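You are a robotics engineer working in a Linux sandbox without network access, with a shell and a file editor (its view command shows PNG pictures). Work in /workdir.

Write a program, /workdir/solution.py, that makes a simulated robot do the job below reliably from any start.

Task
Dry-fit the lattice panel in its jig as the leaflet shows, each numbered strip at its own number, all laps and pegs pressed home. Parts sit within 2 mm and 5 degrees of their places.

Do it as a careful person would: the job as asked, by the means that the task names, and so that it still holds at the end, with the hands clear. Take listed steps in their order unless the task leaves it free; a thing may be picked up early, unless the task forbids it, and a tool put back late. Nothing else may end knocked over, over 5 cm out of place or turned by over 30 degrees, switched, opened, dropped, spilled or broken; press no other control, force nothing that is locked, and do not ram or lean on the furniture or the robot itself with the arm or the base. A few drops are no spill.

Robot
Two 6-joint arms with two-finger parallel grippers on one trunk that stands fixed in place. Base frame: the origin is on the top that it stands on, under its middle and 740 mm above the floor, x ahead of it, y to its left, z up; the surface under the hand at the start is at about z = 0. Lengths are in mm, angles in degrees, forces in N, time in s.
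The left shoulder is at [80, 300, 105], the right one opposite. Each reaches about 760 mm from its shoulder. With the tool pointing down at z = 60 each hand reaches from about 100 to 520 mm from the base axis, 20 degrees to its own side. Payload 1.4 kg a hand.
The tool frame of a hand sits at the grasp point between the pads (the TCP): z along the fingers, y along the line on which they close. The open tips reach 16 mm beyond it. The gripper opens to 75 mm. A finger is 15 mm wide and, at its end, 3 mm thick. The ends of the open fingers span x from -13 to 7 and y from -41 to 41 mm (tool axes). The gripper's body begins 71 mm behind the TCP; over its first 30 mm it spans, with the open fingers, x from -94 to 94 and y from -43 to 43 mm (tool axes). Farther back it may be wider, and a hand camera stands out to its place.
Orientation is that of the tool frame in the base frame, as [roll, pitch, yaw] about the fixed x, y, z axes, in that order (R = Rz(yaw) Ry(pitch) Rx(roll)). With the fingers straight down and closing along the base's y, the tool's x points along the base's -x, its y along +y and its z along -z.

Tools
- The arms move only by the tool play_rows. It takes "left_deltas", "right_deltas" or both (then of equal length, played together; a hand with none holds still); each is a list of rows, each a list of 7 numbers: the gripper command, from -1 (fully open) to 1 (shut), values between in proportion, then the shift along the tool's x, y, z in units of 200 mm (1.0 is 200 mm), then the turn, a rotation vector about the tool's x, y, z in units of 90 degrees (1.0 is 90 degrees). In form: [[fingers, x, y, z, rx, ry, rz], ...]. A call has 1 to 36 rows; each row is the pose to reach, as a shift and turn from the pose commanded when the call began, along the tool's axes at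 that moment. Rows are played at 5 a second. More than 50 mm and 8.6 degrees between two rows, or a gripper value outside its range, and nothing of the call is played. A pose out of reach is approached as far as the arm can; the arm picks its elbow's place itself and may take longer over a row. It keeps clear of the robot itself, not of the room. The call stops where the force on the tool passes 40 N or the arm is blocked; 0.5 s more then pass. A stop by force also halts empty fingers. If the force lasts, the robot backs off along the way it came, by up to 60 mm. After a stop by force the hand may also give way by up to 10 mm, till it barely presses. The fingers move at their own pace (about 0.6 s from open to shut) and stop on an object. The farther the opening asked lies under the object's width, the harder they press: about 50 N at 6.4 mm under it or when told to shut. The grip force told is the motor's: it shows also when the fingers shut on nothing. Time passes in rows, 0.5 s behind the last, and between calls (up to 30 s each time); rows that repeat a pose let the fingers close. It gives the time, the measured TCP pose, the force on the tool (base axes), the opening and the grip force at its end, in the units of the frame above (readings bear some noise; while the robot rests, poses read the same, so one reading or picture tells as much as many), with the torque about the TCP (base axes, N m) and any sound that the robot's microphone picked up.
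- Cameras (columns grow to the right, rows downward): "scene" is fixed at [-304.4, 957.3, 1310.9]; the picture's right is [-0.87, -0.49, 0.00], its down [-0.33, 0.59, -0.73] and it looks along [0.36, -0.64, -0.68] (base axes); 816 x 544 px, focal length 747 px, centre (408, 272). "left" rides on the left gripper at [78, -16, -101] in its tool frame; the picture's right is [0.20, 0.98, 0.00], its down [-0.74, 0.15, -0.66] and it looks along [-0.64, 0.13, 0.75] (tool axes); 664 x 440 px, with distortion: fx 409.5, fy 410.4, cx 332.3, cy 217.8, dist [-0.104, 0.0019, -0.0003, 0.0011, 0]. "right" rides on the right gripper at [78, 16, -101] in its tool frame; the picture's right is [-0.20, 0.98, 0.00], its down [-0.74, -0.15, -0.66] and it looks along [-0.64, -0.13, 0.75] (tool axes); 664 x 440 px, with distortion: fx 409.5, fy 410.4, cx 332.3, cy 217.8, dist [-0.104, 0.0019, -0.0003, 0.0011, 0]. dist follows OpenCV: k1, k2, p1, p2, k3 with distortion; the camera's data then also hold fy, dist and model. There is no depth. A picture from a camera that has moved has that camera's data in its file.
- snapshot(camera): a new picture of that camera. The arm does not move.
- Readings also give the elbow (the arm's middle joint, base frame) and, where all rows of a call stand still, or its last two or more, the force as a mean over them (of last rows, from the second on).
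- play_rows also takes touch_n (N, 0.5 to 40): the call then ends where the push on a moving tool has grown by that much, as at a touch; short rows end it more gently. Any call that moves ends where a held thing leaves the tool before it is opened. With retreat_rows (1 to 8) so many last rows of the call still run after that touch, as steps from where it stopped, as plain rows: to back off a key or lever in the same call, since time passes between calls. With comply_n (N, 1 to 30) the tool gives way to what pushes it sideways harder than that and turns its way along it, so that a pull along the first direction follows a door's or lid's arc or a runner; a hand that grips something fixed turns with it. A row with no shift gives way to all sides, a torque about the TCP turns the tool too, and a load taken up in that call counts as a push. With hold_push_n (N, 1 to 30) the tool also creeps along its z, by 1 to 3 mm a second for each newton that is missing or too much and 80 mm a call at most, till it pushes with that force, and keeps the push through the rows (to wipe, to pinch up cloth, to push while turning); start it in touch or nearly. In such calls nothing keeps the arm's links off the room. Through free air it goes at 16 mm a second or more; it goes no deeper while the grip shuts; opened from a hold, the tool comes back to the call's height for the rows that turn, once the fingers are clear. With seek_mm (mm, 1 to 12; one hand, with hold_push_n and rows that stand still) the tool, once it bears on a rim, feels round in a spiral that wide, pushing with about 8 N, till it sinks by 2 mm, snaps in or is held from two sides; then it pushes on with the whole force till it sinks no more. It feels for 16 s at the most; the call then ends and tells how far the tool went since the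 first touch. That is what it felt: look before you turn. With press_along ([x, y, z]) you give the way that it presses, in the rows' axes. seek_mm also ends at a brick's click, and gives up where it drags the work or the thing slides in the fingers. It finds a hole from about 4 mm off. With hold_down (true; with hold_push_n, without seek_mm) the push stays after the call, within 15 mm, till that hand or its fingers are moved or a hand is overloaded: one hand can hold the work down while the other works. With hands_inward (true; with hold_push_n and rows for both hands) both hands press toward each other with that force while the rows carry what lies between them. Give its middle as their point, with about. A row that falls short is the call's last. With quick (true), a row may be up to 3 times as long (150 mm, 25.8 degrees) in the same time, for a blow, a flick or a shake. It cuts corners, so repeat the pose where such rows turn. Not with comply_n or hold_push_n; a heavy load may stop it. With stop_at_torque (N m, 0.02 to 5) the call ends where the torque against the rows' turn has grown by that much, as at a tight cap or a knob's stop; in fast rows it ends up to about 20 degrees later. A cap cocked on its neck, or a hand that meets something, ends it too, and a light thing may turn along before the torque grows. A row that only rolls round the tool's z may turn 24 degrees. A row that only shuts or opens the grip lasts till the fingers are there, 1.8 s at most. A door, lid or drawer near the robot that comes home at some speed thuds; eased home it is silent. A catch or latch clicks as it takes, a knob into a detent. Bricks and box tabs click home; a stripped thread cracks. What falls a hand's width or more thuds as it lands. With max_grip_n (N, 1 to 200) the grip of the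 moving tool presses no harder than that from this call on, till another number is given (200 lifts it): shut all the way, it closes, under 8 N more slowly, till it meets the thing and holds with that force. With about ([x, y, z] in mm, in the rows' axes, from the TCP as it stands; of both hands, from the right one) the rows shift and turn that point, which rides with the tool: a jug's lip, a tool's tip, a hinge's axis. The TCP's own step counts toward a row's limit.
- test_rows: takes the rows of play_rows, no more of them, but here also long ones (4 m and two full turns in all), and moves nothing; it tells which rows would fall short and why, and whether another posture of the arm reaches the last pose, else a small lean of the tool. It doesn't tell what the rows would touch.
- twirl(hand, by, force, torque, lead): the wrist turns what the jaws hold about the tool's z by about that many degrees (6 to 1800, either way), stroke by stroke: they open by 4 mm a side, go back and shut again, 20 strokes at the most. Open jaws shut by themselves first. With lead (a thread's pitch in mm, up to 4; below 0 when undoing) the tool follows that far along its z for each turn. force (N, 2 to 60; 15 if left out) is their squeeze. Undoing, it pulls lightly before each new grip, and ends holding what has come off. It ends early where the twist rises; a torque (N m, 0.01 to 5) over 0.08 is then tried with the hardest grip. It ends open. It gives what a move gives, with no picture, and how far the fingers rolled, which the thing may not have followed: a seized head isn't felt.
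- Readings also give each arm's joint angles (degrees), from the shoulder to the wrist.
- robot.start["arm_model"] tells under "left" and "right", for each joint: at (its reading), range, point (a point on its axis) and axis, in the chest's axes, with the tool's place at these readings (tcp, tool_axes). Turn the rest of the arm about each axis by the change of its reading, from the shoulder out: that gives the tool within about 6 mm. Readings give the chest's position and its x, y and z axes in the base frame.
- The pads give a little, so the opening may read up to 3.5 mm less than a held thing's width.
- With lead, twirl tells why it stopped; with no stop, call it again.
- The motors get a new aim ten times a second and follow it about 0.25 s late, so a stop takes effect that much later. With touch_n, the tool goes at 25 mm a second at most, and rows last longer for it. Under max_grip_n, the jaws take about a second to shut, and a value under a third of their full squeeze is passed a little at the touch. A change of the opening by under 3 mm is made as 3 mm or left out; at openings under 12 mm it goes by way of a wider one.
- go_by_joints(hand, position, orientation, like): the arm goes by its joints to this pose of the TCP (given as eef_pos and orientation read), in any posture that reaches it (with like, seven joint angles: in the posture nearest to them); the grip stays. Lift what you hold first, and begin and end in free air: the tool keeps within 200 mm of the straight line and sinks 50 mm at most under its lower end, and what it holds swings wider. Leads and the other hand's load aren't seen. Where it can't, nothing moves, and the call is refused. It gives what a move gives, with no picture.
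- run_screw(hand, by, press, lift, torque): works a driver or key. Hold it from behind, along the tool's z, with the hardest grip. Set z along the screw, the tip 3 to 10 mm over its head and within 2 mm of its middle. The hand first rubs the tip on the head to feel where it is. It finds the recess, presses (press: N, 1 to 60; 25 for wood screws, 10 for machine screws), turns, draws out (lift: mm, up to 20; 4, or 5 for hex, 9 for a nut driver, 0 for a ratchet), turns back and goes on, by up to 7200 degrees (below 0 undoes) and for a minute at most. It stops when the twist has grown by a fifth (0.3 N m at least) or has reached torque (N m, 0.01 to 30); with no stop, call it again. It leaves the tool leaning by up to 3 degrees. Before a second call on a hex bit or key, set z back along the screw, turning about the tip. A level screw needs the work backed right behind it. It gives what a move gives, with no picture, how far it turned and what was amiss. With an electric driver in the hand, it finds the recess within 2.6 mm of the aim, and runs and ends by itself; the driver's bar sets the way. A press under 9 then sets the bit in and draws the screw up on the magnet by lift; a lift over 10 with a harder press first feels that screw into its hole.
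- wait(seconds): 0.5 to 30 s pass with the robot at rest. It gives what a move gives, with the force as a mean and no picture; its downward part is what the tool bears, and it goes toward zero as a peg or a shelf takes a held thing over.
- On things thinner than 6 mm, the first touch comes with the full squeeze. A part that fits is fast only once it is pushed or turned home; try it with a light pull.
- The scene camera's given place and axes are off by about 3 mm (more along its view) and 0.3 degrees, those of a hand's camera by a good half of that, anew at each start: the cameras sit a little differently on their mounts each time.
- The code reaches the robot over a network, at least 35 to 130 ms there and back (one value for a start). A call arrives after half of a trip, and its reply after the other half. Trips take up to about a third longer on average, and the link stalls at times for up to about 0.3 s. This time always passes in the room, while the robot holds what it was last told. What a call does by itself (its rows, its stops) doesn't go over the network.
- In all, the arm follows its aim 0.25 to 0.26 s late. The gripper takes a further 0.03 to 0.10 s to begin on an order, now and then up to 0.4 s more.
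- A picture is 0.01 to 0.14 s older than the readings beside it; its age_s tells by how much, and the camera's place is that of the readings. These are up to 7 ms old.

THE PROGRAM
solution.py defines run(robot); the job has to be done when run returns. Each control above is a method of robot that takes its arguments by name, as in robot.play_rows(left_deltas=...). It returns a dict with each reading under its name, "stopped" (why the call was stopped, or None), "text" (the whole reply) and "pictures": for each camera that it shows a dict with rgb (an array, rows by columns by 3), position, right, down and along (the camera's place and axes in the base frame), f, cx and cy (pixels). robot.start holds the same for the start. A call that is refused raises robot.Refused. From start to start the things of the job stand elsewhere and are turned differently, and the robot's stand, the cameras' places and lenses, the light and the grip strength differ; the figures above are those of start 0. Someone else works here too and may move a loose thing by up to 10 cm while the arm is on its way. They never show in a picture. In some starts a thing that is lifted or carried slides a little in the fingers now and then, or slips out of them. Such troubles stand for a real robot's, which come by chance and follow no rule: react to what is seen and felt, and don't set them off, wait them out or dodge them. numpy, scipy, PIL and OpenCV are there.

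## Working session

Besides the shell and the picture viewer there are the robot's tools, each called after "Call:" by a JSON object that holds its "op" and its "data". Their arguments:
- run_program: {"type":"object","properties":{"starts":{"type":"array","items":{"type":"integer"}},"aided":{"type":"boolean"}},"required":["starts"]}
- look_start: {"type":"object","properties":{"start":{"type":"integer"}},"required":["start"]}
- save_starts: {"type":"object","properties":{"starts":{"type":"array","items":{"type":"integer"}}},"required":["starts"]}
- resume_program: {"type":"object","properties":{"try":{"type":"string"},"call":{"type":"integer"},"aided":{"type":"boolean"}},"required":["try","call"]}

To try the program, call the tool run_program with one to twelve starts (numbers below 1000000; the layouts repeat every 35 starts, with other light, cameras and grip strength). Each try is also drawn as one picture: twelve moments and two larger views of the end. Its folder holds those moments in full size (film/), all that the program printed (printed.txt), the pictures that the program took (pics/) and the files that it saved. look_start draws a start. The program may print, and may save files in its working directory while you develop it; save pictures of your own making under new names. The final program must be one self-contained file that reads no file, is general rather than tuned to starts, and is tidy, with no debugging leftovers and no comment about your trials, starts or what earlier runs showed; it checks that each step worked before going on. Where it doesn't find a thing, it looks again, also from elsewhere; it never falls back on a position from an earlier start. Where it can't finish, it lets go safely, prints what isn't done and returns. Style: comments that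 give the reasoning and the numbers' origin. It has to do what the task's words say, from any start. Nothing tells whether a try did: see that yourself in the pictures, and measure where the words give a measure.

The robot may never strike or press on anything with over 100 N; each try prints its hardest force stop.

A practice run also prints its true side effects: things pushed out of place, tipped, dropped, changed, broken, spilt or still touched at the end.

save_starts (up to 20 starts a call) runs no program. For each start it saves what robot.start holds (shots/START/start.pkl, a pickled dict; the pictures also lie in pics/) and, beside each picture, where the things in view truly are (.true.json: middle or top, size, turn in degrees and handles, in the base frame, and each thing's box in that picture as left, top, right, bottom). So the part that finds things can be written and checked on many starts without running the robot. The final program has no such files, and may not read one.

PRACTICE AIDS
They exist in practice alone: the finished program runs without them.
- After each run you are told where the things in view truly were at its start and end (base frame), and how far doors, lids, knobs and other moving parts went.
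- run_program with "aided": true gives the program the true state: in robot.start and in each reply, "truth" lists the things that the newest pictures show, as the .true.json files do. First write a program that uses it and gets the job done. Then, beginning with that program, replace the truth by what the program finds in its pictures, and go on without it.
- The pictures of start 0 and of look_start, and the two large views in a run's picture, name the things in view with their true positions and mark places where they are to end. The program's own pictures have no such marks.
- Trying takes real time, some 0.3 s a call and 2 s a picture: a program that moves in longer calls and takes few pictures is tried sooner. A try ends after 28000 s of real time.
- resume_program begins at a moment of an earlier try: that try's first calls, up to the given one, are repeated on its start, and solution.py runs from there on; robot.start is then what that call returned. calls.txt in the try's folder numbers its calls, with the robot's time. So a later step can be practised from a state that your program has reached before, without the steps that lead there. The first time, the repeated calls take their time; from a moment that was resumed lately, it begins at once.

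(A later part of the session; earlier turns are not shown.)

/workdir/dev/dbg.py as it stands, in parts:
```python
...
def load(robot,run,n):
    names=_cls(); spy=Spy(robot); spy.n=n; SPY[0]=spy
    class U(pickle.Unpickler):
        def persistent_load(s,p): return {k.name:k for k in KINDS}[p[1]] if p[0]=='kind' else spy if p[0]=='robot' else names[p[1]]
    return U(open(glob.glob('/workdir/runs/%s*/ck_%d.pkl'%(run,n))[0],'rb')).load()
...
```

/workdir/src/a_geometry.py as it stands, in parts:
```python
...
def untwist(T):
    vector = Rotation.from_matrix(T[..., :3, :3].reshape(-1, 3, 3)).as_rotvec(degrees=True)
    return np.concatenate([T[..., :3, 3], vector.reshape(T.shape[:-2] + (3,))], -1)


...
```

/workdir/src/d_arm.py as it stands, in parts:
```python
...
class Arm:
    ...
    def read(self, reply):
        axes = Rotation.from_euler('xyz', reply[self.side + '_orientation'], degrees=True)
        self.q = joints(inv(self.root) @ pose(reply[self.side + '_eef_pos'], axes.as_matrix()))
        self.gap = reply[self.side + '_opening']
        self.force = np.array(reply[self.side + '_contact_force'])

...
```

Call:
{"op": "run_program", "data": {"starts": [2,5,7,8,9,10,12,13,21,23]}}

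```text
start 2: the program ran to its end; ended at 1266 s after 523 calls; force stops 0; side effects: none; picture: runs/027_start2/film.png
truly, at the start (base frame, mm): frame stile middle [250.0, -419.0, 8.0], turned 1.0 degrees; frame rail middle [316.0, -583.0, 8.0], turned 27.0 degrees; frame stile middle [372.0, -472.0, 8.0], turned 0.0 degrees; frame rail middle [567.0, -577.0, 8.0], turned -131.0 degrees; numbered cross strip middle [128.0, 120.0, 9.0], turned -46.0 degrees; numbered cross strip middle [253.0, 105.0, 16.0], turned -90.0 degrees; numbered cross strip middle [294.0, 105.0, 16.0], turned -90.0 degrees; numbered cross strip middle [335.0, 105.0, 16.0], turned -90.0 degrees; numbered cross strip middle [376.0, 105.0, 16.0], turned -90.0 degrees; numbered cross strip middle [417.0, 105.0, 16.0], turned -90.0 degrees; numbered cross strip middle [458.0, 105.0, 16.0], turned -90.0 degrees; long notched strip middle [461.0, -185.0, 16.0], turned -90.0 degrees; long notched strip middle [499.0, -185.0, 16.0], turned -90.0 degrees; corner peg middle [267.0, 220.0, 23.0], turned -90.0 degrees; corner peg middle [312.0, 220.0, 23.0], turned -90.0 degrees; corner peg middle [357.0, 220.0, 23.0], turned -90.0 degrees
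truly, at the end (base frame, mm): frame stile middle [378.0, -115.0, 27.0], turned 90.0 degrees; frame rail middle [316.0, -583.0, 8.0], turned 27.0 degrees; frame stile middle [243.0, -185.0, 20.0], turned -90.0 degrees; frame rail middle [567.0, -577.0, 8.0], turned -131.0 degrees; numbered cross strip middle [128.0, 120.0, 9.0], turned -46.0 degrees; numbered cross strip middle [253.0, 105.0, 16.0], turned -90.0 degrees; numbered cross strip middle [294.0, 105.0, 16.0], turned -90.0 degrees; numbered cross strip middle [335.0, 105.0, 16.0], turned -90.0 degrees; numbered cross strip middle [375.0, 104.0, 16.0], turned -90.0 degrees; numbered cross strip middle [417.0, 105.0, 16.0], turned -90.0 degrees; numbered cross strip middle [458.0, 105.0, 16.0], turned -90.0 degrees; long notched strip middle [461.0, -185.0, 16.0], turned -90.0 degrees; long notched strip middle [499.0, -185.0, 16.0], turned -90.0 degrees; corner peg middle [267.0, 220.0, 23.0], turned -90.0 degrees; corner peg middle [312.0, 220.0, 23.0], turned -90.0 degrees; corner peg middle [357.0, 220.0, 23.0], turned -90.0 degrees
Setback: the stile is not where it was.
Setback: the stile is not where it was.
Setback: no stile is found that can be brought to its place.
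Setback: the stile is not where it was.
Setback: no stile is found that can be brought to its place.
Setback: no stile is found that can be brought to its place.
Setback: no stile is found that can be brought to its place.
Giving up: the stiles could not be fitted
Not done: stile (far), rail (right), rail (left), peg (far right), peg (near right), peg (far left), peg (near left), cross strip 
END calls 523 pics 216 cpu 153

start 5: the program ran to its end; ended at 1528 s after 693 calls; force stops 0; side effects: none; picture: runs/027_start5/film.png
truly, at the start (base frame, mm): frame stile middle [247.0, -68.0, 8.0], turned -4.0 degrees; frame rail middle [263.0, -264.0, 8.0], turned -179.0 degrees; frame stile middle [195.0, -154.0, 8.0], turned 4.0 degrees; frame rail middle [429.0, -311.0, 8.0], turned 126.0 degrees; numbered cross strip middle [-18.0, 485.0, 9.0], turned 52.0 degrees; numbered cross strip middle [203.0, 455.0, 16.0], turned -90.0 degrees; numbered cross strip middle [244.0, 455.0, 16.0], turned -90.0 degrees; numbered cross strip middle [285.0, 455.0, 16.0], turned -90.0 degrees; numbered cross strip middle [315.0, 538.0, 9.0], turned 173.0 degrees; numbered cross strip middle [367.0, 455.0, 16.0], turned -90.0 degrees; numbered cross strip middle [408.0, 455.0, 16.0], turned -90.0 degrees; long notched strip middle [411.0, 165.0, 16.0], turned -90.0 degrees; long notched strip middle [449.0, 165.0, 16.0], turned -90.0 degrees; corner peg middle [217.0, 570.0, 23.0], turned -90.0 degrees; corner peg middle [262.0, 570.0, 23.0], turned -90.0 degrees; corner peg middle [307.0, 570.0, 23.0], turned -90.0 degrees
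truly, at the end (base frame, mm): frame stile middle [327.0, 165.0, 20.0], turned 90.0 degrees; frame rail middle [260.0, 8.0, 20.0], turned 0.0 degrees; frame stile middle [193.0, 165.0, 20.0], turned -90.0 degrees; frame rail middle [259.0, 322.0, 20.0], turned 180.0 degrees; numbered cross strip middle [260.0, 166.0, 21.0], turned 0.0 degrees; numbered cross strip middle [259.0, 274.0, 21.0], turned 180.0 degrees; numbered cross strip middle [260.0, 94.0, 21.0], turned 180.0 degrees; numbered cross strip middle [259.0, 202.0, 21.0], turned 180.0 degrees; numbered cross strip middle [260.0, 58.0, 21.0], turned 180.0 degrees; numbered cross strip middle [259.0, 238.0, 21.0], turned 180.0 degrees; numbered cross strip middle [260.0, 130.0, 21.0], turned 180.0 degrees; long notched strip middle [278.0, 165.0, 21.0], turned -90.0 degrees; long notched strip middle [241.0, 166.0, 21.0], turned -90.0 degrees; corner peg middle [326.0, 7.0, 30.0], turned 166.0 degrees; corner peg middle [192.0, 8.0, 30.0], turned 165.0 degrees; corner peg middle [326.0, 322.0, 30.0], turned -120.0 degrees
    324 tamped peg 0 -2.26
    334 tamped peg 0 -1.45
    574 tamped peg 0 -2.02
    584 tamped peg 0 -1.29
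    687 tamped peg 0 -1.56
END calls 693 pics 116 cpu 47

start 7: the program ran to its end; ended at 2528 s after 933 calls; force stops 0; side effects: none; picture: runs/027_start7/film.png
truly, at the start (base frame, mm): frame stile middle [360.0, -330.0, 8.0], turned 0.0 degrees; frame rail middle [332.0, -590.0, 8.0], turned 175.0 degrees; frame stile middle [340.0, -384.0, 8.0], turned -1.0 degrees; frame rail middle [343.0, -499.0, 8.0], turned -19.0 degrees; numbered cross strip middle [26.0, 84.0, 9.0], turned -15.0 degrees; numbered cross strip middle [253.0, 205.0, 16.0], turned -90.0 degrees; numbered cross strip middle [294.0, 205.0, 16.0], turned -90.0 degrees; numbered cross strip middle [335.0, 205.0, 16.0], turned -90.0 degrees; numbered cross strip middle [376.0, 205.0, 16.0], turned -90.0 degrees; numbered cross strip middle [417.0, 205.0, 16.0], turned -90.0 degrees; numbered cross strip middle [557.0, 299.0, 9.0], turned -79.0 degrees; long notched strip middle [461.0, -85.0, 16.0], turned -90.0 degrees; long notched strip middle [499.0, -85.0, 16.0], turned -90.0 degrees; corner peg middle [267.0, 320.0, 23.0], turned -90.0 degrees; corner peg middle [312.0, 320.0, 23.0], turned -90.0 degrees; corner peg middle [357.0, 320.0, 23.0], turned -90.0 degrees
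truly, at the end (base frame, mm): frame stile middle [377.0, -85.0, 20.0], turned 90.0 degrees; frame rail middle [273.0, -525.0, 8.0], turned 178.0 degrees; frame stile middle [243.0, -85.0, 20.0], turned -90.0 degrees; frame rail middle [343.0, -490.0, 8.0], turned -20.0 degrees; numbered cross strip middle [26.0, 84.0, 9.0], turned -15.0 degrees; numbered cross strip middle [253.0, 205.0, 16.0], turned -90.0 degrees; numbered cross strip middle [294.0, 205.0, 16.0], turned -90.0 degrees; numbered cross strip middle [335.0, 205.0, 16.0], turned -90.0 degrees; numbered cross strip middle [376.0, 205.0, 16.0], turned -90.0 degrees; numbered cross strip middle [417.0, 205.0, 16.0], turned -90.0 degrees; numbered cross strip middle [557.0, 299.0, 9.0], turned -79.0 degrees; long notched strip middle [461.0, -85.0, 16.0], turned -90.0 degrees; long notched strip middle [499.0, -85.0, 16.0], turned -90.0 degrees; corner peg middle [267.0, 320.0, 23.0], turned -90.0 degrees; corner peg middle [312.0, 320.0, 23.0], turned -90.0 degrees; corner peg middle [357.0, 320.0, 23.0], turned -90.0 degrees
Setback: something is in the way of the stile.
Setback: something is in the way of the stile.
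Setback: something is in the way of the stile.
Setback: something is in the way of the stile.
Setback: the right arm was stopped: stopped in row 8 (right hand): the held thing left the tool; the commanded pose is now the mea
    222 DROPPED stile [ -93.43 -394.25   34.88    0.14   -1.14  -90.28]
Setback: no rail is found that can be brought to its place.
Setback: no rail is found that can be brought to its place.
Setback: no rail is found that can be brought to its place.
Setback: no rail is found that can be brought to its place.
Setback: no rail is found that can be brought to its place.
Setback: no rail is found that can be brought to its place.
Setback: no rail is found that can be brought to its place.
Giving up: the rails could not be fitted
Not done: rail (right), rail (left), peg (far right), peg (near right), peg (far left), peg (near left), cross strip (1), cross st
END calls 933 pics 331 cpu 246

start 8: the program ran to its end; ended at 1795 s after 796 calls; force stops 0; side effects: none; picture: runs/027_start8/film.png
truly, at the start (base frame, mm): frame stile middle [438.0, -391.0, 8.0], turned 0.0 degrees; frame stile middle [192.0, -451.0, 8.0], turned 0.0 degrees; frame rail middle [524.0, -549.0, 8.0], turned 165.0 degrees; numbered cross strip middle [34.0, 98.0, 9.0], turned 143.0 degrees; numbered cross strip middle [203.0, 155.0, 16.0], turned -90.0 degrees; numbered cross strip middle [244.0, 155.0, 16.0], turned -90.0 degrees; numbered cross strip middle [299.0, 78.0, 9.0], turned -5.0 degrees; numbered cross strip middle [326.0, 155.0, 16.0], turned -90.0 degrees; numbered cross strip middle [367.0, 155.0, 16.0], turned -90.0 degrees; numbered cross strip middle [408.0, 155.0, 16.0], turned -90.0 degrees; long notched strip middle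 [386.0, -74.0, 9.0], turned 86.0 degrees; long notched strip middle [449.0, -135.0, 16.0], turned -90.0 degrees; corner peg middle [217.0, 270.0, 23.0], turned -90.0 degrees; corner peg middle [262.0, 270.0, 23.0], turned -90.0 degrees; corner peg middle [307.0, 270.0, 23.0], turned -90.0 degrees; corner peg middle [352.0, 270.0, 23.0], turned -90.0 degrees
truly, at the end (base frame, mm): frame stile middle [193.0, -135.0, 20.0], turned -90.0 degrees; frame rail middle [259.0, -292.0, 20.0], turned 0.0 degrees; frame stile middle [327.0, -135.0, 20.0], turned 90.0 degrees; frame rail middle [260.0, 22.0, 20.0], turned 180.0 degrees; numbered cross strip middle [259.0, -135.0, 21.0], turned 0.0 degrees; numbered cross strip middle [260.0, -27.0, 21.0], turned 0.0 degrees; numbered cross strip middle [259.0, -207.0, 21.0], turned 180.0 degrees; numbered cross strip middle [260.0, -99.0, 21.0], turned 180.0 degrees; numbered cross strip middle [259.0, -243.0, 21.0], turned 180.0 degrees; numbered cross strip middle [260.0, -63.0, 21.0], turned 0.0 degrees; numbered cross strip middle [259.0, -171.0, 21.0], turned 180.0 degrees; long notched strip middle [242.0, -134.0, 21.0], turned 90.0 degrees; long notched strip middle [277.0, -135.0, 21.0], turned -90.0 degrees; corner peg middle [192.0, 22.0, 30.0], turned 90.0 degrees; star knob middle [310.0, 528.0, 12.0], turned -90.0 degrees; star knob middle [385.0, 528.0, 12.0], turned -90.0 degrees
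Trying again, as the rail is stuck 4 mm over its place.
    267 tamped rail -66.4 -1.94
    672 tamped peg 0 -1.46
    768 tamped peg 0 -1.57
    780 tamped peg 0 -0.64
    790 tamped peg 0 -1.04
END calls 796 pics 122 cpu 66

start 9: the program ran to its end; ended at 3562 s after 1311 calls; force stops 0; side effects: none; picture: runs/027_start9/film.png
truly, at the start (base frame, mm): frame stile middle [281.0, -224.0, 8.0], turned -7.0 degrees; frame rail middle [606.0, -389.0, 8.0], turned 135.0 degrees; frame stile middle [324.0, -303.0, 8.0], turned -2.0 degrees; frame rail middle [412.0, -441.0, 8.0], turned 91.0 degrees; numbered cross strip middle [165.0, 407.0, 9.0], turned 95.0 degrees; numbered cross strip middle [253.0, 305.0, 16.0], turned -90.0 degrees; numbered cross strip middle [294.0, 305.0, 16.0], turned -90.0 degrees; numbered cross strip middle [335.0, 305.0, 16.0], turned -90.0 degrees; numbered cross strip middle [376.0, 305.0, 16.0], turned -90.0 degrees; numbered cross strip middle [417.0, 305.0, 16.0], turned -90.0 degrees; numbered cross strip middle [458.0, 305.0, 16.0], turned -90.0 degrees; long notched strip middle [461.0, 15.0, 16.0], turned -90.0 degrees; long notched strip middle [499.0, 15.0, 16.0], turned -90.0 degrees; corner peg middle [267.0, 420.0, 23.0], turned -90.0 degrees; corner peg middle [312.0, 420.0, 23.0], turned -90.0 degrees; corner peg middle [357.0, 420.0, 23.0], turned -90.0 degrees
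truly, at the end (base frame, mm): frame stile middle [243.0, 15.0, 20.0], turned -90.0 degrees; frame rail middle [309.0, 172.0, 20.0], turned -180.0 degrees; frame stile middle [377.0, 15.0, 20.0], turned 90.0 degrees; frame rail middle [309.0, -141.0, 20.0], turned 0.0 degrees; numbered cross strip middle [165.0, 407.0, 9.0], turned 95.0 degrees; numbered cross strip middle [253.0, 305.0, 16.0], turned -90.0 degrees; numbered cross strip middle [294.0, 305.0, 16.0], turned -90.0 degrees; numbered cross strip middle [335.0, 305.0, 16.0], turned -90.0 degrees; numbered cross strip middle [376.0, 305.0, 16.0], turned -90.0 degrees; numbered cross strip middle [417.0, 305.0, 16.0], turned -90.0 degrees; numbered cross strip middle [458.0, 305.0, 16.0], turned -90.0 degrees; long notched strip middle [461.0, 15.0, 16.0], turned -90.0 degrees; long notched strip middle [499.0, 15.0, 16.0], turned -90.0 degrees; corner peg middle [267.0, 420.0, 23.0], turned -90.0 degrees; corner peg middle [312.0, 420.0, 23.0], turned -90.0 degrees; hold-down arm middle [255.0, 688.0, 16.0], turned -90.0 degrees
Setback: the rail is not where it was.
Trying again, as the rail is stuck 4 mm over its place.
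Trying again, as the rail is stuck 4 mm over its place.
Setback: the right arm does not reach that far.
Trying again, as the rail is stuck 5 mm over its place.
Trying again, as the rail is stuck 7 mm over its place.
Setback: the rail is stuck 6 mm over its place.
Trying again, as the rail is stuck 6 mm over its place.
Setback: no peg is found that can be brought to its place.
Setback: no peg is found that can be brought to its place.
Setback: no peg is found that can be brought to its place.
Setback: no peg is found that can be brought to its place.
Setback: no peg is found that can be brought to its place.
Setback: no peg is found that can be brought to its place.
Setback: no peg is found that can be brought to its place.
Giving up: the pegs could not be fitted
Not done: peg (far left), peg (near left), cross strip (1), cross strip (2), cross strip (3), cross strip (4), cross strip (5), cr
END calls 1311 pics 385 cpu 234

start 10: the program ran to its end; ended at 2307 s after 1091 calls; force stops 0; side effects: none; picture: runs/027_start10/film.png
truly, at the start (base frame, mm): frame stile middle [482.0, -410.0, 8.0], turned -9.0 degrees; frame rail middle [117.0, -448.0, 8.0], turned 63.0 degrees; frame stile middle [392.0, -610.0, 8.0], turned -16.0 degrees; frame rail middle [483.0, -491.0, 8.0], turned -3.0 degrees; numbered cross strip middle [171.0, 262.0, 9.0], turned -133.0 degrees; numbered cross strip middle [253.0, 155.0, 16.0], turned -90.0 degrees; numbered cross strip middle [294.0, 155.0, 16.0], turned -90.0 degrees; numbered cross strip middle [335.0, 155.0, 16.0], turned -90.0 degrees; numbered cross strip middle [376.0, 155.0, 16.0], turned -90.0 degrees; numbered cross strip middle [417.0, 155.0, 16.0], turned -90.0 degrees; numbered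 cross strip middle [458.0, 155.0, 16.0], turned -90.0 degrees; long notched strip middle [461.0, -135.0, 16.0], turned -90.0 degrees; long notched strip middle [499.0, -135.0, 16.0], turned -90.0 degrees; corner peg middle [267.0, 270.0, 23.0], turned -90.0 degrees; corner peg middle [312.0, 270.0, 23.0], turned -90.0 degrees; corner peg middle [357.0, 270.0, 23.0], turned -90.0 degrees
truly, at the end (base frame, mm): frame stile middle [377.0, -135.0, 20.0], turned 90.0 degrees; frame rail middle [310.0, 22.0, 20.0], turned -180.0 degrees; frame stile middle [243.0, -135.0, 20.0], turned -90.0 degrees; frame rail middle [310.0, -292.0, 20.0], turned 0.0 degrees; numbered cross strip middle [171.0, 262.0, 9.0], turned -133.0 degrees; numbered cross strip middle [253.0, 155.0, 16.0], turned -90.0 degrees; numbered cross strip middle [294.0, 155.0, 16.0], turned -90.0 degrees; numbered cross strip middle [335.0, 155.0, 16.0], turned -90.0 degrees; numbered cross strip middle [376.0, 155.0, 16.0], turned -90.0 degrees; numbered cross strip middle [417.0, 155.0, 16.0], turned -90.0 degrees; numbered cross strip middle [458.0, 155.0, 16.0], turned -90.0 degrees; long notched strip middle [461.0, -135.0, 16.0], turned -90.0 degrees; long notched strip middle [499.0, -135.0, 16.0], turned -90.0 degrees; corner peg middle [267.0, 270.0, 23.0], turned -90.0 degrees; corner peg middle [312.0, 270.0, 23.0], turned -90.0 degrees; corner peg middle [377.0, -292.0, 30.0], turned 105.0 degrees
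Trying again, as the rail is stuck 5 mm over its place.
Setback: no peg is found that can be brought to its place.
Setback: no peg is found that can be brought to its place.
Setback: no peg is found that can be brought to its place.
Setback: no peg is found that can be brought to its place.
Setback: no peg is found that can be brought to its place.
Setback: no peg is found that can be brought to its place.
Setback: no peg is found that can be brought to its place.
Giving up: the pegs could not be fitted
Not done: peg (far left), peg (near left), cross strip (1), cross strip (2), cross strip (3), cross strip (4), cross strip (5), cr
END calls 1091 pics 441 cpu 250

start 12: the program ran to its end; ended at 1546 s after 721 calls; force stops 0; side effects: none; picture: runs/027_start12/film.png
truly, at the start (base frame, mm): frame stile middle [337.0, -310.0, 8.0], turned 0.0 degrees; frame rail middle [277.0, -533.0, 8.0], turned 113.0 degrees; frame stile middle [279.0, -376.0, 8.0], turned 180.0 degrees; frame rail middle [415.0, -542.0, 8.0], turned 48.0 degrees; numbered cross strip middle [212.0, 205.0, 16.0], turned -90.0 degrees; numbered cross strip middle [253.0, 205.0, 16.0], turned -90.0 degrees; numbered cross strip middle [294.0, 205.0, 16.0], turned -90.0 degrees; numbered cross strip middle [335.0, 205.0, 16.0], turned -90.0 degrees; numbered cross strip middle [376.0, 205.0, 16.0], turned -90.0 degrees; numbered cross strip middle [417.0, 205.0, 16.0], turned -90.0 degrees; numbered cross strip middle [458.0, 205.0, 16.0], turned -90.0 degrees; long notched strip middle [461.0, -85.0, 16.0], turned -90.0 degrees; long notched strip middle [499.0, -85.0, 16.0], turned -90.0 degrees; corner peg middle [267.0, 320.0, 23.0], turned -90.0 degrees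; corner peg middle [312.0, 320.0, 23.0], turned -90.0 degrees; corner peg middle [357.0, 320.0, 23.0], turned -90.0 degrees
truly, at the end (base frame, mm): frame stile middle [377.0, -85.0, 20.0], turned 90.0 degrees; frame rail middle [310.0, 72.0, 20.0], turned 180.0 degrees; frame stile middle [243.0, -85.0, 20.0], turned -90.0 degrees; frame rail middle [310.0, -242.0, 20.0], turned 0.0 degrees; numbered cross strip middle [310.0, -86.0, 21.0], turned 0.0 degrees; numbered cross strip middle [310.0, 22.0, 21.0], turned 0.0 degrees; numbered cross strip middle [310.0, -50.0, 21.0], turned 0.0 degrees; numbered cross strip middle [310.0, -14.0, 21.0], turned 0.0 degrees; numbered cross strip middle [310.0, -122.0, 21.0], turned 0.0 degrees; long notched strip middle [328.0, -85.0, 21.0], turned -90.0 degrees; long notched strip middle [292.0, -86.0, 21.0], turned -90.0 degrees; corner peg middle [376.0, 72.0, 29.0], turned -120.0 degrees; corner peg middle [243.0, -242.0, 30.0], turned 149.0 degrees; hold-down arm middle [255.0, 588.0, 16.0], turned -90.0 degrees; star knob middle [360.0, 578.0, 12.0], turned -90.0 degrees; star knob middle [435.0, 578.0, 12.0], turned -90.0 degrees
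    366 tamped peg 0 -1.11
    600 tamped peg 0 -1.26
    610 tamped peg 0 -0.58
    694 tamped peg 0 -1.04
    704 tamped peg 0 -0.4
    715 tamped peg 0 -1.43
END calls 721 pics 114 cpu 63

start 13: the program ran to its end; ended at 2072 s after 966 calls; force stops 0; side effects: none; picture: runs/027_start13/film.png
truly, at the start (base frame, mm): frame stile middle [410.0, -390.0, 8.0], turned 1.0 degrees; frame rail middle [423.0, -602.0, 8.0], turned 179.0 degrees; frame stile middle [360.0, -446.0, 8.0], turned 0.0 degrees; frame rail middle [464.0, -503.0, 8.0], turned 6.0 degrees; numbered cross strip middle [170.0, 123.0, 9.0], turned -95.0 degrees; numbered cross strip middle [253.0, 155.0, 16.0], turned -90.0 degrees; numbered cross strip middle [294.0, 155.0, 16.0], turned -90.0 degrees; numbered cross strip middle [335.0, 155.0, 16.0], turned -90.0 degrees; numbered cross strip middle [376.0, 155.0, 16.0], turned -90.0 degrees; numbered cross strip middle [417.0, 155.0, 16.0], turned -90.0 degrees; numbered cross strip middle [458.0, 155.0, 16.0], turned -90.0 degrees; long notched strip middle [461.0, -135.0, 16.0], turned -90.0 degrees; long notched strip middle [499.0, -135.0, 16.0], turned -90.0 degrees; corner peg middle [357.0, 270.0, 23.0], turned -90.0 degrees; corner peg middle [402.0, 270.0, 23.0], turned -90.0 degrees; star knob middle [360.0, 528.0, 12.0], turned -90.0 degrees
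truly, at the end (base frame, mm): frame stile middle [243.0, -135.0, 20.0], turned -90.0 degrees; frame rail middle [310.0, 22.0, 20.0], turned 180.0 degrees; frame stile middle [377.0, -135.0, 20.0], turned 90.0 degrees; frame rail middle [310.0, -292.0, 20.0], turned 0.0 degrees; numbered cross strip middle [310.0, -136.0, 21.0], turned -180.0 degrees; numbered cross strip middle [310.0, -28.0, 21.0], turned 0.0 degrees; numbered cross strip middle [310.0, -208.0, 21.0], turned -180.0 degrees; numbered cross strip middle [310.0, -100.0, 21.0], turned 0.0 degrees; numbered cross strip middle [310.0, -244.0, 21.0], turned -180.0 degrees; numbered cross strip middle [310.0, -64.0, 21.0], turned 0.0 degrees; numbered cross strip middle [310.0, -172.0, 21.0], turned 0.0 degrees; long notched strip middle [328.0, -135.0, 21.0], turned -90.0 degrees; long notched strip middle [292.0, -136.0, 21.0], turned -90.0 degrees; corner peg middle [377.0, -292.0, 30.0], turned 134.0 degrees; corner peg middle [376.0, 21.0, 30.0], turned -135.0 degrees; hold-down arm middle [255.0, 538.0, 16.0], turned -90.0 degrees
Trying again, as the rail is stuck 6 mm over its place.
Trying again, as the rail is stuck 6 mm over its place.
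Setback: the rail is stuck 6 mm over its place.
Trying again, as the rail is stuck 6 mm over its place.
Trying again, as the rail is stuck 5 mm over its place.
Setback: the rail is stuck 5 mm over its place.
Trying again, as the rail is stuck 6 mm over its place.
Trying again, as the rail is stuck 6 mm over its place.
    517 tamped peg 0 -0.31
Setback: the cross strip is not where it was.
    749 tamped peg 0 -0.97
    759 tamped peg 0 -0.23
Trying again, as the long strip is stuck 8 mm over its place.
Trying again, as the long strip is stuck 8 mm over its place.
Setback: the long strip is stuck 7 mm over its place.
Setback: something is in the way of the long strip.
    960 tamped peg 0 -0.76
END calls 966 pics 124 cpu 66

start 21: the program ran to its end; ended at 300 s after 88 calls; force stops 0; side effects: none; picture: runs/027_start21/film.png
truly, at the start (base frame, mm): frame stile middle [271.0, -441.0, 8.0], turned 1.0 degrees; frame rail middle [40.0, -544.0, 8.0], turned 76.0 degrees; frame stile middle [264.0, -504.0, 8.0], turned 0.0 degrees; frame rail middle [352.0, -662.0, 8.0], turned -128.0 degrees; numbered cross strip middle [-75.0, -68.0, 9.0], turned 96.0 degrees; numbered cross strip middle [67.0, -40.0, 9.0], turned 84.0 degrees; numbered cross strip middle [232.0, 13.0, 9.0], turned -177.0 degrees; numbered cross strip middle [235.0, 105.0, 16.0], turned -90.0 degrees; numbered cross strip middle [276.0, 105.0, 16.0], turned -90.0 degrees; numbered cross strip middle [317.0, 105.0, 16.0], turned -90.0 degrees; numbered cross strip middle [358.0, 105.0, 16.0], turned -90.0 degrees; long notched strip middle [361.0, -185.0, 16.0], turned -90.0 degrees; long notched strip middle [399.0, -185.0, 16.0], turned -90.0 degrees; corner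 peg middle [167.0, 220.0, 23.0], turned -90.0 degrees; corner peg middle [212.0, 220.0, 23.0], turned -90.0 degrees; corner peg middle [257.0, 220.0, 23.0], turned -90.0 degrees
truly, at the end (base frame, mm): frame stile middle [287.0, -470.0, 8.0], turned 0.0 degrees; frame rail middle [40.0, -544.0, 8.0], turned 76.0 degrees; frame stile middle [264.0, -507.0, 8.0], turned -1.0 degrees; frame rail middle [352.0, -662.0, 8.0], turned -128.0 degrees; numbered cross strip middle [-75.0, -68.0, 9.0], turned 96.0 degrees; numbered cross strip middle [67.0, -40.0, 9.0], turned 84.0 degrees; numbered cross strip middle [232.0, 13.0, 9.0], turned -177.0 degrees; numbered cross strip middle [235.0, 105.0, 16.0], turned -90.0 degrees; numbered cross strip middle [276.0, 105.0, 16.0], turned -90.0 degrees; numbered cross strip middle [317.0, 105.0, 16.0], turned -90.0 degrees; numbered cross strip middle [358.0, 105.0, 16.0], turned -90.0 degrees; long notched strip middle [361.0, -185.0, 16.0], turned -90.0 degrees; long notched strip middle [399.0, -185.0, 16.0], turned -90.0 degrees; star knob middle [335.0, 478.0, 12.0], turned -90.0 degrees; leaflet middle [515.0, -170.0, 133.0], turned -90.0 degrees
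Setback: the stile is not where it was.
Setback: the right arm was stopped: stopped in row 9 (right hand): the held thing left the tool; the commanded pose is now the mea
    83 DROPPED stile [  40.09 -229.85  198.55  -10.59  -23.73    0.87]
Setback: no stile is found that can be brought to its place.
Setback: no stile is found that can be brought to its place.
Setback: no stile is found that can be brought to its place.
Setback: no stile is found that can be brought to its place.
Setback: no stile is found that can be brought to its place.
Giving up: the stiles could not be fitted
Not done: stile (far), stile (near), rail (right), rail (left), peg (far right), peg (near right), peg (far left), peg (near left)
END calls 88 pics 28 cpu 84

start 23: the program ran to its end; ended at 693 s after 299 calls; force stops 0; side effects: none; picture: runs/027_start23/film.png
truly, at the start (base frame, mm): frame stile middle [286.0, -426.0, 8.0], turned 3.0 degrees; frame rail middle [22.0, -554.0, 8.0], turned 111.0 degrees; frame stile middle [338.0, -508.0, 8.0], turned 179.0 degrees; frame rail middle [239.0, -644.0, 8.0], turned 101.0 degrees; numbered cross strip middle [-36.0, 74.0, 9.0], turned -170.0 degrees; numbered cross strip middle [67.0, 175.0, 9.0], turned 0.0 degrees; numbered cross strip middle [194.0, 105.0, 16.0], turned -90.0 degrees; numbered cross strip middle [235.0, 105.0, 16.0], turned -90.0 degrees; numbered cross strip middle [276.0, 105.0, 16.0], turned -90.0 degrees; numbered cross strip middle [317.0, 105.0, 16.0], turned -90.0 degrees; numbered cross strip middle [358.0, 105.0, 16.0], turned -90.0 degrees; long notched strip middle [361.0, -185.0, 16.0], turned -90.0 degrees; long notched strip middle [399.0, -185.0, 16.0], turned -90.0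 degrees; corner peg middle [168.0, 220.0, 23.0], turned -90.0 degrees; corner peg middle [213.0, 220.0, 23.0], turned -90.0 degrees; corner peg middle [258.0, 220.0, 23.0], turned -90.0 degrees
truly, at the end (base frame, mm): frame stile middle [277.0, -185.0, 20.0], turned 90.0 degrees; frame rail middle [209.0, -342.0, 20.0], turned 0.0 degrees; frame stile middle [143.0, -185.0, 20.0], turned -90.0 degrees; frame rail middle [210.0, -28.0, 20.0], turned 180.0 degrees; numbered cross strip middle [-36.0, 74.0, 9.0], turned -170.0 degrees; numbered cross strip middle [67.0, 175.0, 9.0], turned 0.0 degrees; numbered cross strip middle [194.0, 105.0, 16.0], turned -90.0 degrees; numbered cross strip middle [235.0, 105.0, 16.0], turned -90.0 degrees; numbered cross strip middle [276.0, 105.0, 16.0], turned -90.0 degrees; numbered cross strip middle [317.0, 105.0, 16.0], turned -90.0 degrees; numbered cross strip middle [358.0, 105.0, 16.0], turned -90.0 degrees; long notched strip middle [358.0, -184.0, 16.0], turned -90.0 degrees; long notched strip middle [396.0, -184.0, 16.0], turned -90.0 degrees; corner peg middle [142.0, -28.0, 30.0], turned -165.0 degrees; corner peg middle [277.0, -28.0, 30.0], turned -136.0 degrees
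Setback: no peg is found that can be brought to its place.
Setback: no peg is found that can be brought to its place.
Setback: no peg is found that can be brought to its place.
Setback: no peg is found that can be brought to its place.
Setback: no peg is found that can be brought to its place.
Setback: no peg is found that can be brought to its place.
Setback: no peg is found that can be brought to its place.
Giving up: the pegs could not be fitted
Not done: peg (near right), cross strip (1), cross strip (2), cross strip (3), cross strip (4), cross strip (5), cross strip (6), 
END calls 299 pics 50 cpu 28
```

```bash
cd /workdir && cut -c1-220 runs/027_start2/log.txt | head -70
```

```text
    36 look right [-2.21 -0.35  2.71  0.08 -0.29 -0.08] 0.33 204
ck 102 t 271
    102 plan 1.23 stile right [-18.25   0.    24.     0.   180.     0.  ] [ -60.31 -233.29    0.32   -0.17    0.01    1.11] -> goal [67.  0. 12.  0.  0. 90.]
    104 refit [-0.25  1.51 -0.23 -0.01 -0.07 -0.02]
    109 gripped [ 0.99 -0.25  1.96  0.02  0.21  0.08] 31.2 [-0.4 -0.1  0.4]
    111 in hand [ 0.28 -0.03  0.24 -0.13  0.08  0.09] 0.72 93 | [ 0.19  0.    0.44 -0.12  0.13  0.1 ] 0.73 91
    113 in hand [ 0.03  0.06  0.07 -0.09  0.09 -0.  ] 0.58 91 | [-0.03  0.06  0.14 -0.09  0.19 -0.02] 0.58 92
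    sink 9 0.8,-0.7,10.6 v2.1,-0.6,3.7 ~2.8,-1.3,3.1 ~1.0,-1.7,3.2 ~0.1,-0.8,3.2 ~-2.2,0.6,2.7 P-1.4,1.0,2.9 P-1.6,-0.4,2.7 P-0.8,1.8,3.0
ck 134 t 339
    136 plan 1.77 stile right [ 17.75   0.    24.     0.   180.     0.  ] [  61.66 -286.8     0.07   -0.24    0.04   -0.04] -> goal [-67.   0.  12.   0.   0. -90.]
    138 refit [-0.19 -0.81  1.44 -0.1  -0.08  0.16]
    143 gripped [ 0.15 -0.06  0.66 -0.04  0.07 -0.05] 31.2 [0.1 0.  1.5]
    145 in hand [ 0.33  0.13 -0.49 -0.06 -0.11  0.02] 0.82 90 | [ 0.46  0.06 -0.92 -0.09 -0.01 -0.03] 0.84 92
    147 look right [ 1.04  1.44 -0.32  0.41 -0.15 -0.04] 0.31 246
    147 in hand [ 0.15 -0.11 -0.28 -0.05 -0.05 -0.03] 0.64 92 | [ 0.31 -0.17 -0.61 -0.04 -0.14 -0.03] 0.65 92
    sink 4 0.8,-0.9,7.5 v-0.4,0.5,3.1 ~0.5,-0.8,0.4 P0.6,-0.3,0.4
ck 158 t 378
    177 look right [ 0.17 -0.01  0.12  0.02 -0.1  -0.11] 0.34 709
    182 seating st[-0.  -0.3]0.3 st[0. 0.]6.0
    193 look right [-0.63  0.31  0.12  0.07  0.14 -0.05] 0.43 639
    198 look right [ 0.12  0.52 -0.36  0.05 -0.01  0.  ] 0.44 769
    202 seating st[-1.7  9.6]0.8
ck 202 t 500
    202 plan 1.34 stile right [ -17.75    0.     24.   -180.      0.      0.  ] [67.44 -0.96 15.96  1.26 -1.67 89.85] -> goal [67.  0. 12.  0.  0. 90.]
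Setback: the stile is not where it was.
ck 205 t 511
    211 plan 1.76 stile right [ -17.75    0.     24.   -180.      0.      0.  ] [ 68.93  74.98  17.02   0.44  -0.03 -91.38] -> goal [67.  0. 12.  0.  0. 90.]
Setback: the stile is not where it was.
ck 213 t 528
Setback: no stile is found that can be brought to its place.
ck 285 t 708
    314 plan 2.29 stile right [-18.25   0.    24.     0.   180.     0.  ] [ 65.05 107.75  13.4    0.11   0.14  90.7 ] -> goal [67.  0. 12.  0.  0. 90.]
Setback: the stile is not where it was.
ck 317 t 809
Setback: no stile is found that can be brought to its place.
ck 389 t 985
Setback: no stile is found that can be brought to its place.
ck 453 t 1111
Setback: no stile is found that can be brought to its place.
Giving up: the stiles could not be fitted
Not done: stile (far), rail (right), rail (left), peg (far right), peg (near right), peg (far left), peg (near left), cross strip (1), cross strip (2), cross strip (3), cross strip (4), cross strip (5), cross strip (6), 
END calls 523 pics 216 cpu 153
```

View /workdir/runs/027_start2/film.png

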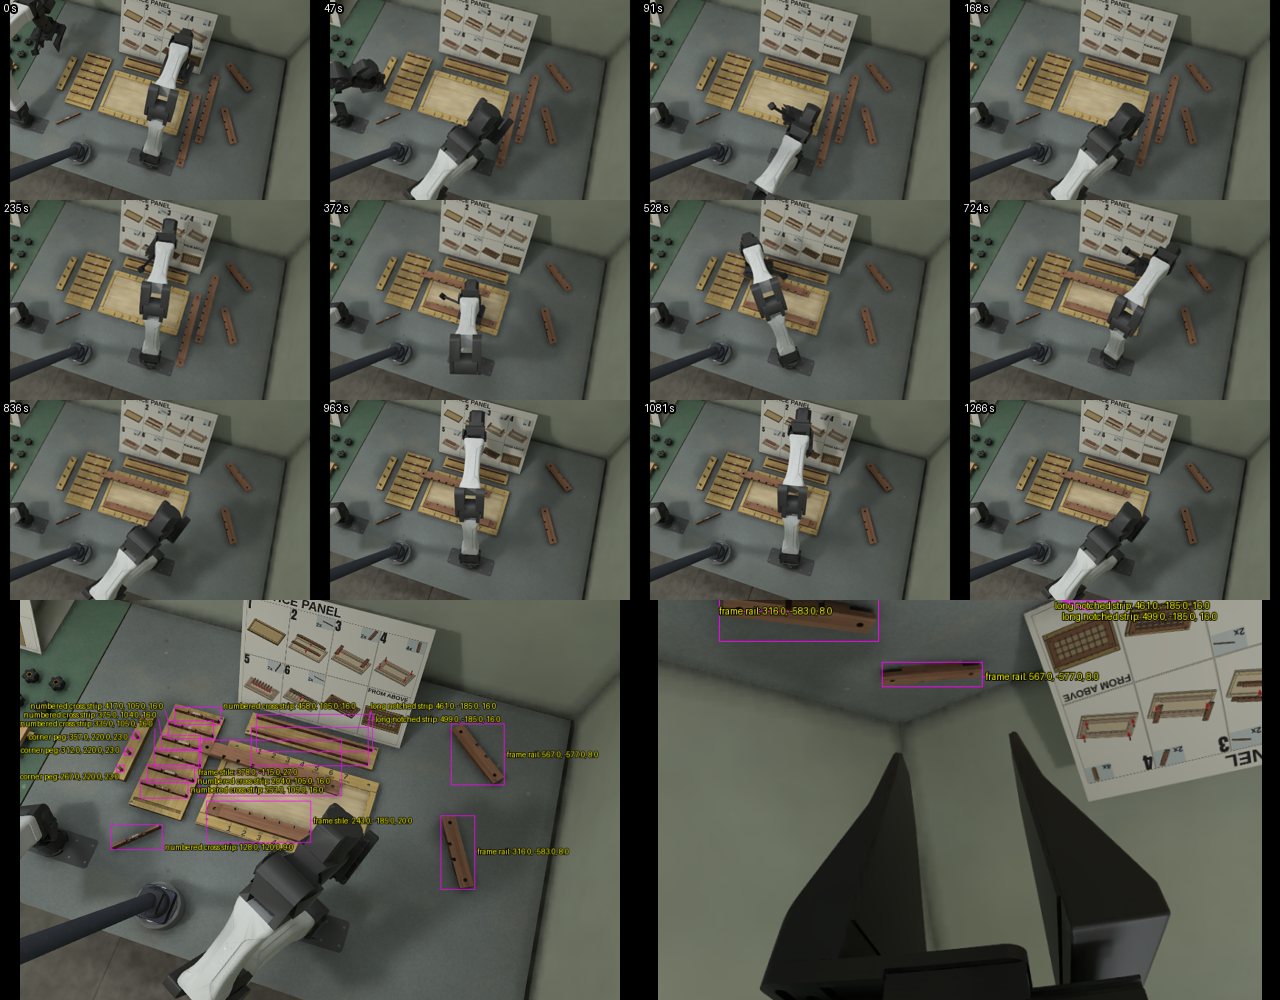

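```bash
cd /workdir && cat tmp/v3.py && cat dev/lib.py && ls runs/027_start2/ runs/027_start2/pics | head -30; python3 - <<'E'
import pickle,numpy as np
L=pickle.load(open('runs/027_start2/looks.pkl','rb'))
print([l['n'] for l in L][:70])
E
```

```text
exec(open('/workdir/dev/lib.py').read())
L=load_run(sys.argv[1]); ims=[]
want=[int(a) for a in sys.argv[4:]]
for l in L:
    if l['n'] in want:
        im=cv2.imread(l['file']); im=cv2.rotate(im,cv2.ROTATE_180); s=float(sys.argv[3]); im=cv2.resize(im,None,fx=s,fy=s,interpolation=cv2.INTER_CUBIC if s>1 else cv2.INTER_AREA); im=(255*(im/255.)**.75).astype('u1')
        cv2.putText(im,str(l['n']),(4,20),0,.7,(0,255,255),2); ims.append(im)
mont(ims,int(sys.argv[2]))
import glob, pickle, json, sys, time, os
for _f in sorted(glob.glob('/workdir/src/[a-z]_*.py')): exec(compile(open(_f).read(),_f,'exec'))
np.set_printoptions(precision=2, suppress=True, linewidth=200)
JIG=pickle.load(open('/workdir/tmp/jig.pkl','rb'))
def draw(view,fits,scale=2,rot=True):
    im=cv2.resize(view.rgb[...,::-1].astype('u1'),None,fx=scale,fy=scale,interpolation=cv2.INTER_CUBIC)
    for f in fits:
        if not f.count: continue
        for p,w in zip(view.pixel(f.edges.xy),f.weights):
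            cv2.circle(im,tuple(np.rint(((p+.5)*scale-.5)*16).astype(int)),18,(0,255,0) if w>.4 else (0,200,255) if w>.1 else (255,0,255),-1,cv2.LINE_AA,4)
    return cv2.rotate(im,cv2.ROTATE_180) if rot else im
def mont(ims,cols,out='/workdir/tmp/a.png'):
    h=max(i.shape[0] for i in ims); w=max(i.shape[1] for i in ims)
    ims=[cv2.copyMakeBorder(i,0,h-i.shape[0],0,w-i.shape[1],0) for i in ims]
    while len(ims)%cols: ims.append(np.zeros_like(ims[0]))
    cv2.imwrite(out,np.vstack([np.hstack(ims[i:i+cols]) for i in range(0,len(ims),cols)]))
def load_run(d):
    """looks with their views"""
    d=glob.glob('/workdir/runs/%s*'%d)[0]
    L=pickle.load(open(d+'/looks.pkl','rb'))
    fs=[f for f in sorted(glob.glob(d+'/pics/*.png'),key=lambda f:int(os.path.basename(f).split('_')[0])) if 'scene' not in f and not os.path.basename(f).startswith('000')]
    fs=fs[len(fs)-len(L):] if len(fs)>len(L) else fs
    for l,f in zip(L,fs): l['file']=f
    return L
KIND={k.name:k for k in KINDS}
def view_of(l):
    p=json.load(open(l['file'][:-3]+'json')); p['rgb']=cv2.imread(l['file'])[...,::-1].copy()
    v=View(p); v.camera=l['camera']; v.grey=l['grey']
    hand=[(gripper_shape(l['gap']),pose())]
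    if l['load']: hand.append((KIND[l['load'][0]].shape,l['load'][1]))
    v.hand=[(s,v.camera@inv(l['mount'])@T) for s,T in hand]
    return v
runs/027_start2/:
calls.pkl
calls.txt
ck_102.pkl
ck_134.pkl
ck_158.pkl
ck_202.pkl
ck_205.pkl
ck_213.pkl
ck_285.pkl
ck_317.pkl
ck_389.pkl
ck_453.pkl
film
film.png
log.txt
looks.pkl
pics
printed.txt
solution.py

runs/027_start2/pics:
000_left.json
000_left.png
000_right.json
000_right.png
000_scene.json
000_scene.png
007_scene.json
007_scene.png
[9, 11, 13, 15, 18, 22, 25, 28, 31, 34, 36, 39, 41, 44, 47, 51, 54, 56, 58, 60, 62, 64, 66, 68, 70, 73, 75, 77, 79, 81, 83, 85, 87, 89, 91, 94, 96, 98, 100, 102, 104, 111, 113, 138, 145, 147, 162, 164, 168, 173, 175, 177, 179, 182, 185, 189, 191, 193, 195, 198, 200, 202, 205, 209, 211, 213, 216, 218, 220, 224]
```

```bash
cd /workdir && OMP_NUM_THREADS=1 python3 tmp/v3.py 027_start2 3 0.7 98 100 102 104 111 113; python3 - <<'E'
import pickle,numpy as np
exec(open('/workdir/dev/lib.py').read())
L=pickle.load(open('runs/027_start2/looks.pkl','rb'))
for l in L[:43]:
    print(l['n'],l['side'],l['anchored'],[ (k[:2],untwist(p)[[0,1,5]].round(0).tolist()) for k,p,f in l['parts'][:4] if p is not None], sum(p is not None for k,p,f in l['parts']))
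E
```

```text
9 left True [] 0
11 left True [] 0
13 left True [] 0
15 left True [] 4
18 left True [] 6
22 right True [] 7
25 right True [] 7
28 right True [] 7
31 right True [] 7
34 right True [] 7
36 right False [] 8
39 right True [('st', [62.0, -287.0, -0.0]), ('st', [-60.0, -233.0, 1.0]), ('ra', [257.0, -392.0, -131.0])] 11
41 right False [('st', [62.0, -287.0, -0.0]), ('st', [-60.0, -233.0, 1.0]), ('ra', [257.0, -392.0, -131.0])] 11
44 left True [('st', [62.0, -287.0, -0.0]), ('st', [-60.0, -233.0, 1.0]), ('ra', [257.0, -392.0, -131.0]), ('ra', [4.0, -399.0, 27.0])] 12
47 right True [('st', [62.0, -287.0, -0.0]), ('st', [-60.0, -233.0, 1.0]), ('ra', [257.0, -392.0, -131.0]), ('ra', [4.0, -399.0, 27.0])] 15
51 left True [('st', [62.0, -287.0, -0.0]), ('st', [-60.0, -233.0, 1.0]), ('ra', [257.0, -392.0, -131.0]), ('ra', [4.0, -399.0, 27.0])] 15
54 right True [('st', [62.0, -287.0, -0.0]), ('st', [-60.0, -233.0, 1.0]), ('ra', [257.0, -392.0, -131.0]), ('ra', [4.0, -399.0, 27.0])] 16
56 right True [('st', [62.0, -287.0, -0.0]), ('st', [-60.0, -233.0, 1.0]), ('ra', [257.0, -392.0, -131.0]), ('ra', [4.0, -399.0, 27.0])] 16
58 right True [('st', [62.0, -287.0, -0.0]), ('st', [-60.0, -233.0, 1.0]), ('ra', [257.0, -392.0, -131.0]), ('ra', [4.0, -399.0, 27.0])] 16
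60 right True [('st', [62.0, -287.0, -0.0]), ('st', [-60.0, -233.0, 1.0]), ('ra', [257.0, -392.0, -131.0]), ('ra', [4.0, -399.0, 27.0])] 16
62 right True [('st', [62.0, -287.0, -0.0]), ('st', [-60.0, -233.0, 1.0]), ('ra', [257.0, -392.0, -131.0]), ('ra', [4.0, -399.0, 27.0])] 16
64 right True [('st', [62.0, -287.0, -0.0]), ('st', [-60.0, -233.0, 1.0]), ('ra', [257.0, -392.0, -131.0]), ('ra', [4.0, -399.0, 27.0])] 16
66 right True [('st', [62.0, -287.0, -0.0]), ('st', [-60.0, -233.0, 1.0]), ('ra', [257.0, -392.0, -131.0]), ('ra', [4.0, -399.0, 27.0])] 16
68 right True [('st', [62.0, -287.0, -0.0]), ('st', [-60.0, -233.0, 1.0]), ('ra', [257.0, -392.0, -131.0]), ('ra', [4.0, -399.0, 27.0])] 16
70 right True [('st', [62.0, -287.0, -0.0]), ('st', [-60.0, -233.0, 1.0]), ('ra', [257.0, -392.0, -131.0]), ('ra', [4.0, -399.0, 27.0])] 16
73 right True [('st', [62.0, -287.0, -0.0]), ('st', [-60.0, -233.0, 1.0]), ('ra', [257.0, -392.0, -131.0]), ('ra', [4.0, -399.0, 27.0])] 16
75 right False [('st', [62.0, -287.0, -0.0]), ('st', [-60.0, -233.0, 1.0]), ('ra', [257.0, -392.0, -131.0]), ('ra', [4.0, -399.0, 27.0])] 16
77 right True [('st', [62.0, -287.0, -0.0]), ('st', [-60.0, -233.0, 1.0]), ('ra', [257.0, -392.0, -131.0]), ('ra', [4.0, -399.0, 27.0])] 16
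79 right False [('st', [62.0, -287.0, -0.0]), ('st', [-60.0, -233.0, 1.0]), ('ra', [257.0, -392.0, -131.0]), ('ra', [4.0, -399.0, 27.0])] 16
81 right True [('st', [62.0, -287.0, -0.0]), ('st', [-60.0, -233.0, 1.0]), ('ra', [257.0, -392.0, -131.0]), ('ra', [4.0, -399.0, 27.0])] 16
83 right True [('st', [62.0, -287.0, -0.0]), ('st', [-60.0, -233.0, 1.0]), ('ra', [257.0, -392.0, -131.0]), ('ra', [4.0, -399.0, 27.0])] 16
85 right True [('st', [62.0, -287.0, -0.0]), ('st', [-60.0, -233.0, 1.0]), ('ra', [257.0, -392.0, -131.0]), ('ra', [4.0, -399.0, 27.0])] 16
87 right True [('st', [62.0, -287.0, -0.0]), ('st', [-60.0, -233.0, 1.0]), ('ra', [257.0, -392.0, -131.0]), ('ra', [4.0, -399.0, 27.0])] 16
89 right True [('st', [62.0, -287.0, -0.0]), ('st', [-60.0, -233.0, 1.0]), ('ra', [257.0, -392.0, -131.0]), ('ra', [4.0, -399.0, 27.0])] 16
91 right True [('st', [62.0, -287.0, -0.0]), ('st', [-60.0, -233.0, 1.0]), ('ra', [257.0, -392.0, -131.0]), ('ra', [4.0, -399.0, 27.0])] 16
94 right False [('st', [62.0, -287.0, -0.0]), ('st', [-60.0, -233.0, 1.0]), ('ra', [257.0, -392.0, -131.0]), ('ra', [4.0, -399.0, 27.0])] 16
96 right True [('st', [62.0, -287.0, -0.0]), ('st', [-60.0, -233.0, 1.0]), ('ra', [257.0, -392.0, -131.0]), ('ra', [4.0, -399.0, 27.0])] 16
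98 right True [('st', [62.0, -287.0, -0.0]), ('st', [-60.0, -233.0, 1.0]), ('ra', [257.0, -392.0, -131.0]), ('ra', [4.0, -399.0, 27.0])] 16
100 right True [('st', [62.0, -287.0, -0.0]), ('st', [-60.0, -233.0, 1.0]), ('ra', [257.0, -392.0, -131.0]), ('ra', [4.0, -399.0, 27.0])] 16
102 right True [('st', [62.0, -287.0, -0.0]), ('st', [-60.0, -233.0, 1.0]), ('ra', [257.0, -392.0, -131.0]), ('ra', [4.0, -399.0, 27.0])] 16
104 right True [('st', [62.0, -287.0, -0.0]), ('st', [-60.0, -233.0, 1.0]), ('ra', [257.0, -392.0, -131.0]), ('ra', [4.0, -399.0, 27.0])] 16
111 right True [('st', [62.0, -287.0, -0.0]), ('ra', [257.0, -392.0, -131.0]), ('ra', [4.0, -399.0, 27.0])] 15
113 right True [('st', [62.0, -287.0, -0.0]), ('ra', [257.0, -392.0, -131.0]), ('ra', [4.0, -399.0, 27.0])] 15Traceback (most recent call last):
  File "/workdir/tmp/v3.py", line 8, in <module>
    mont(ims,int(sys.argv[2]))
    ~~~~^^^^^^^^^^^^^^^^^^^^^^
  File "<string>", line 13, in mont
ValueError: max() iterable argument is empty
```

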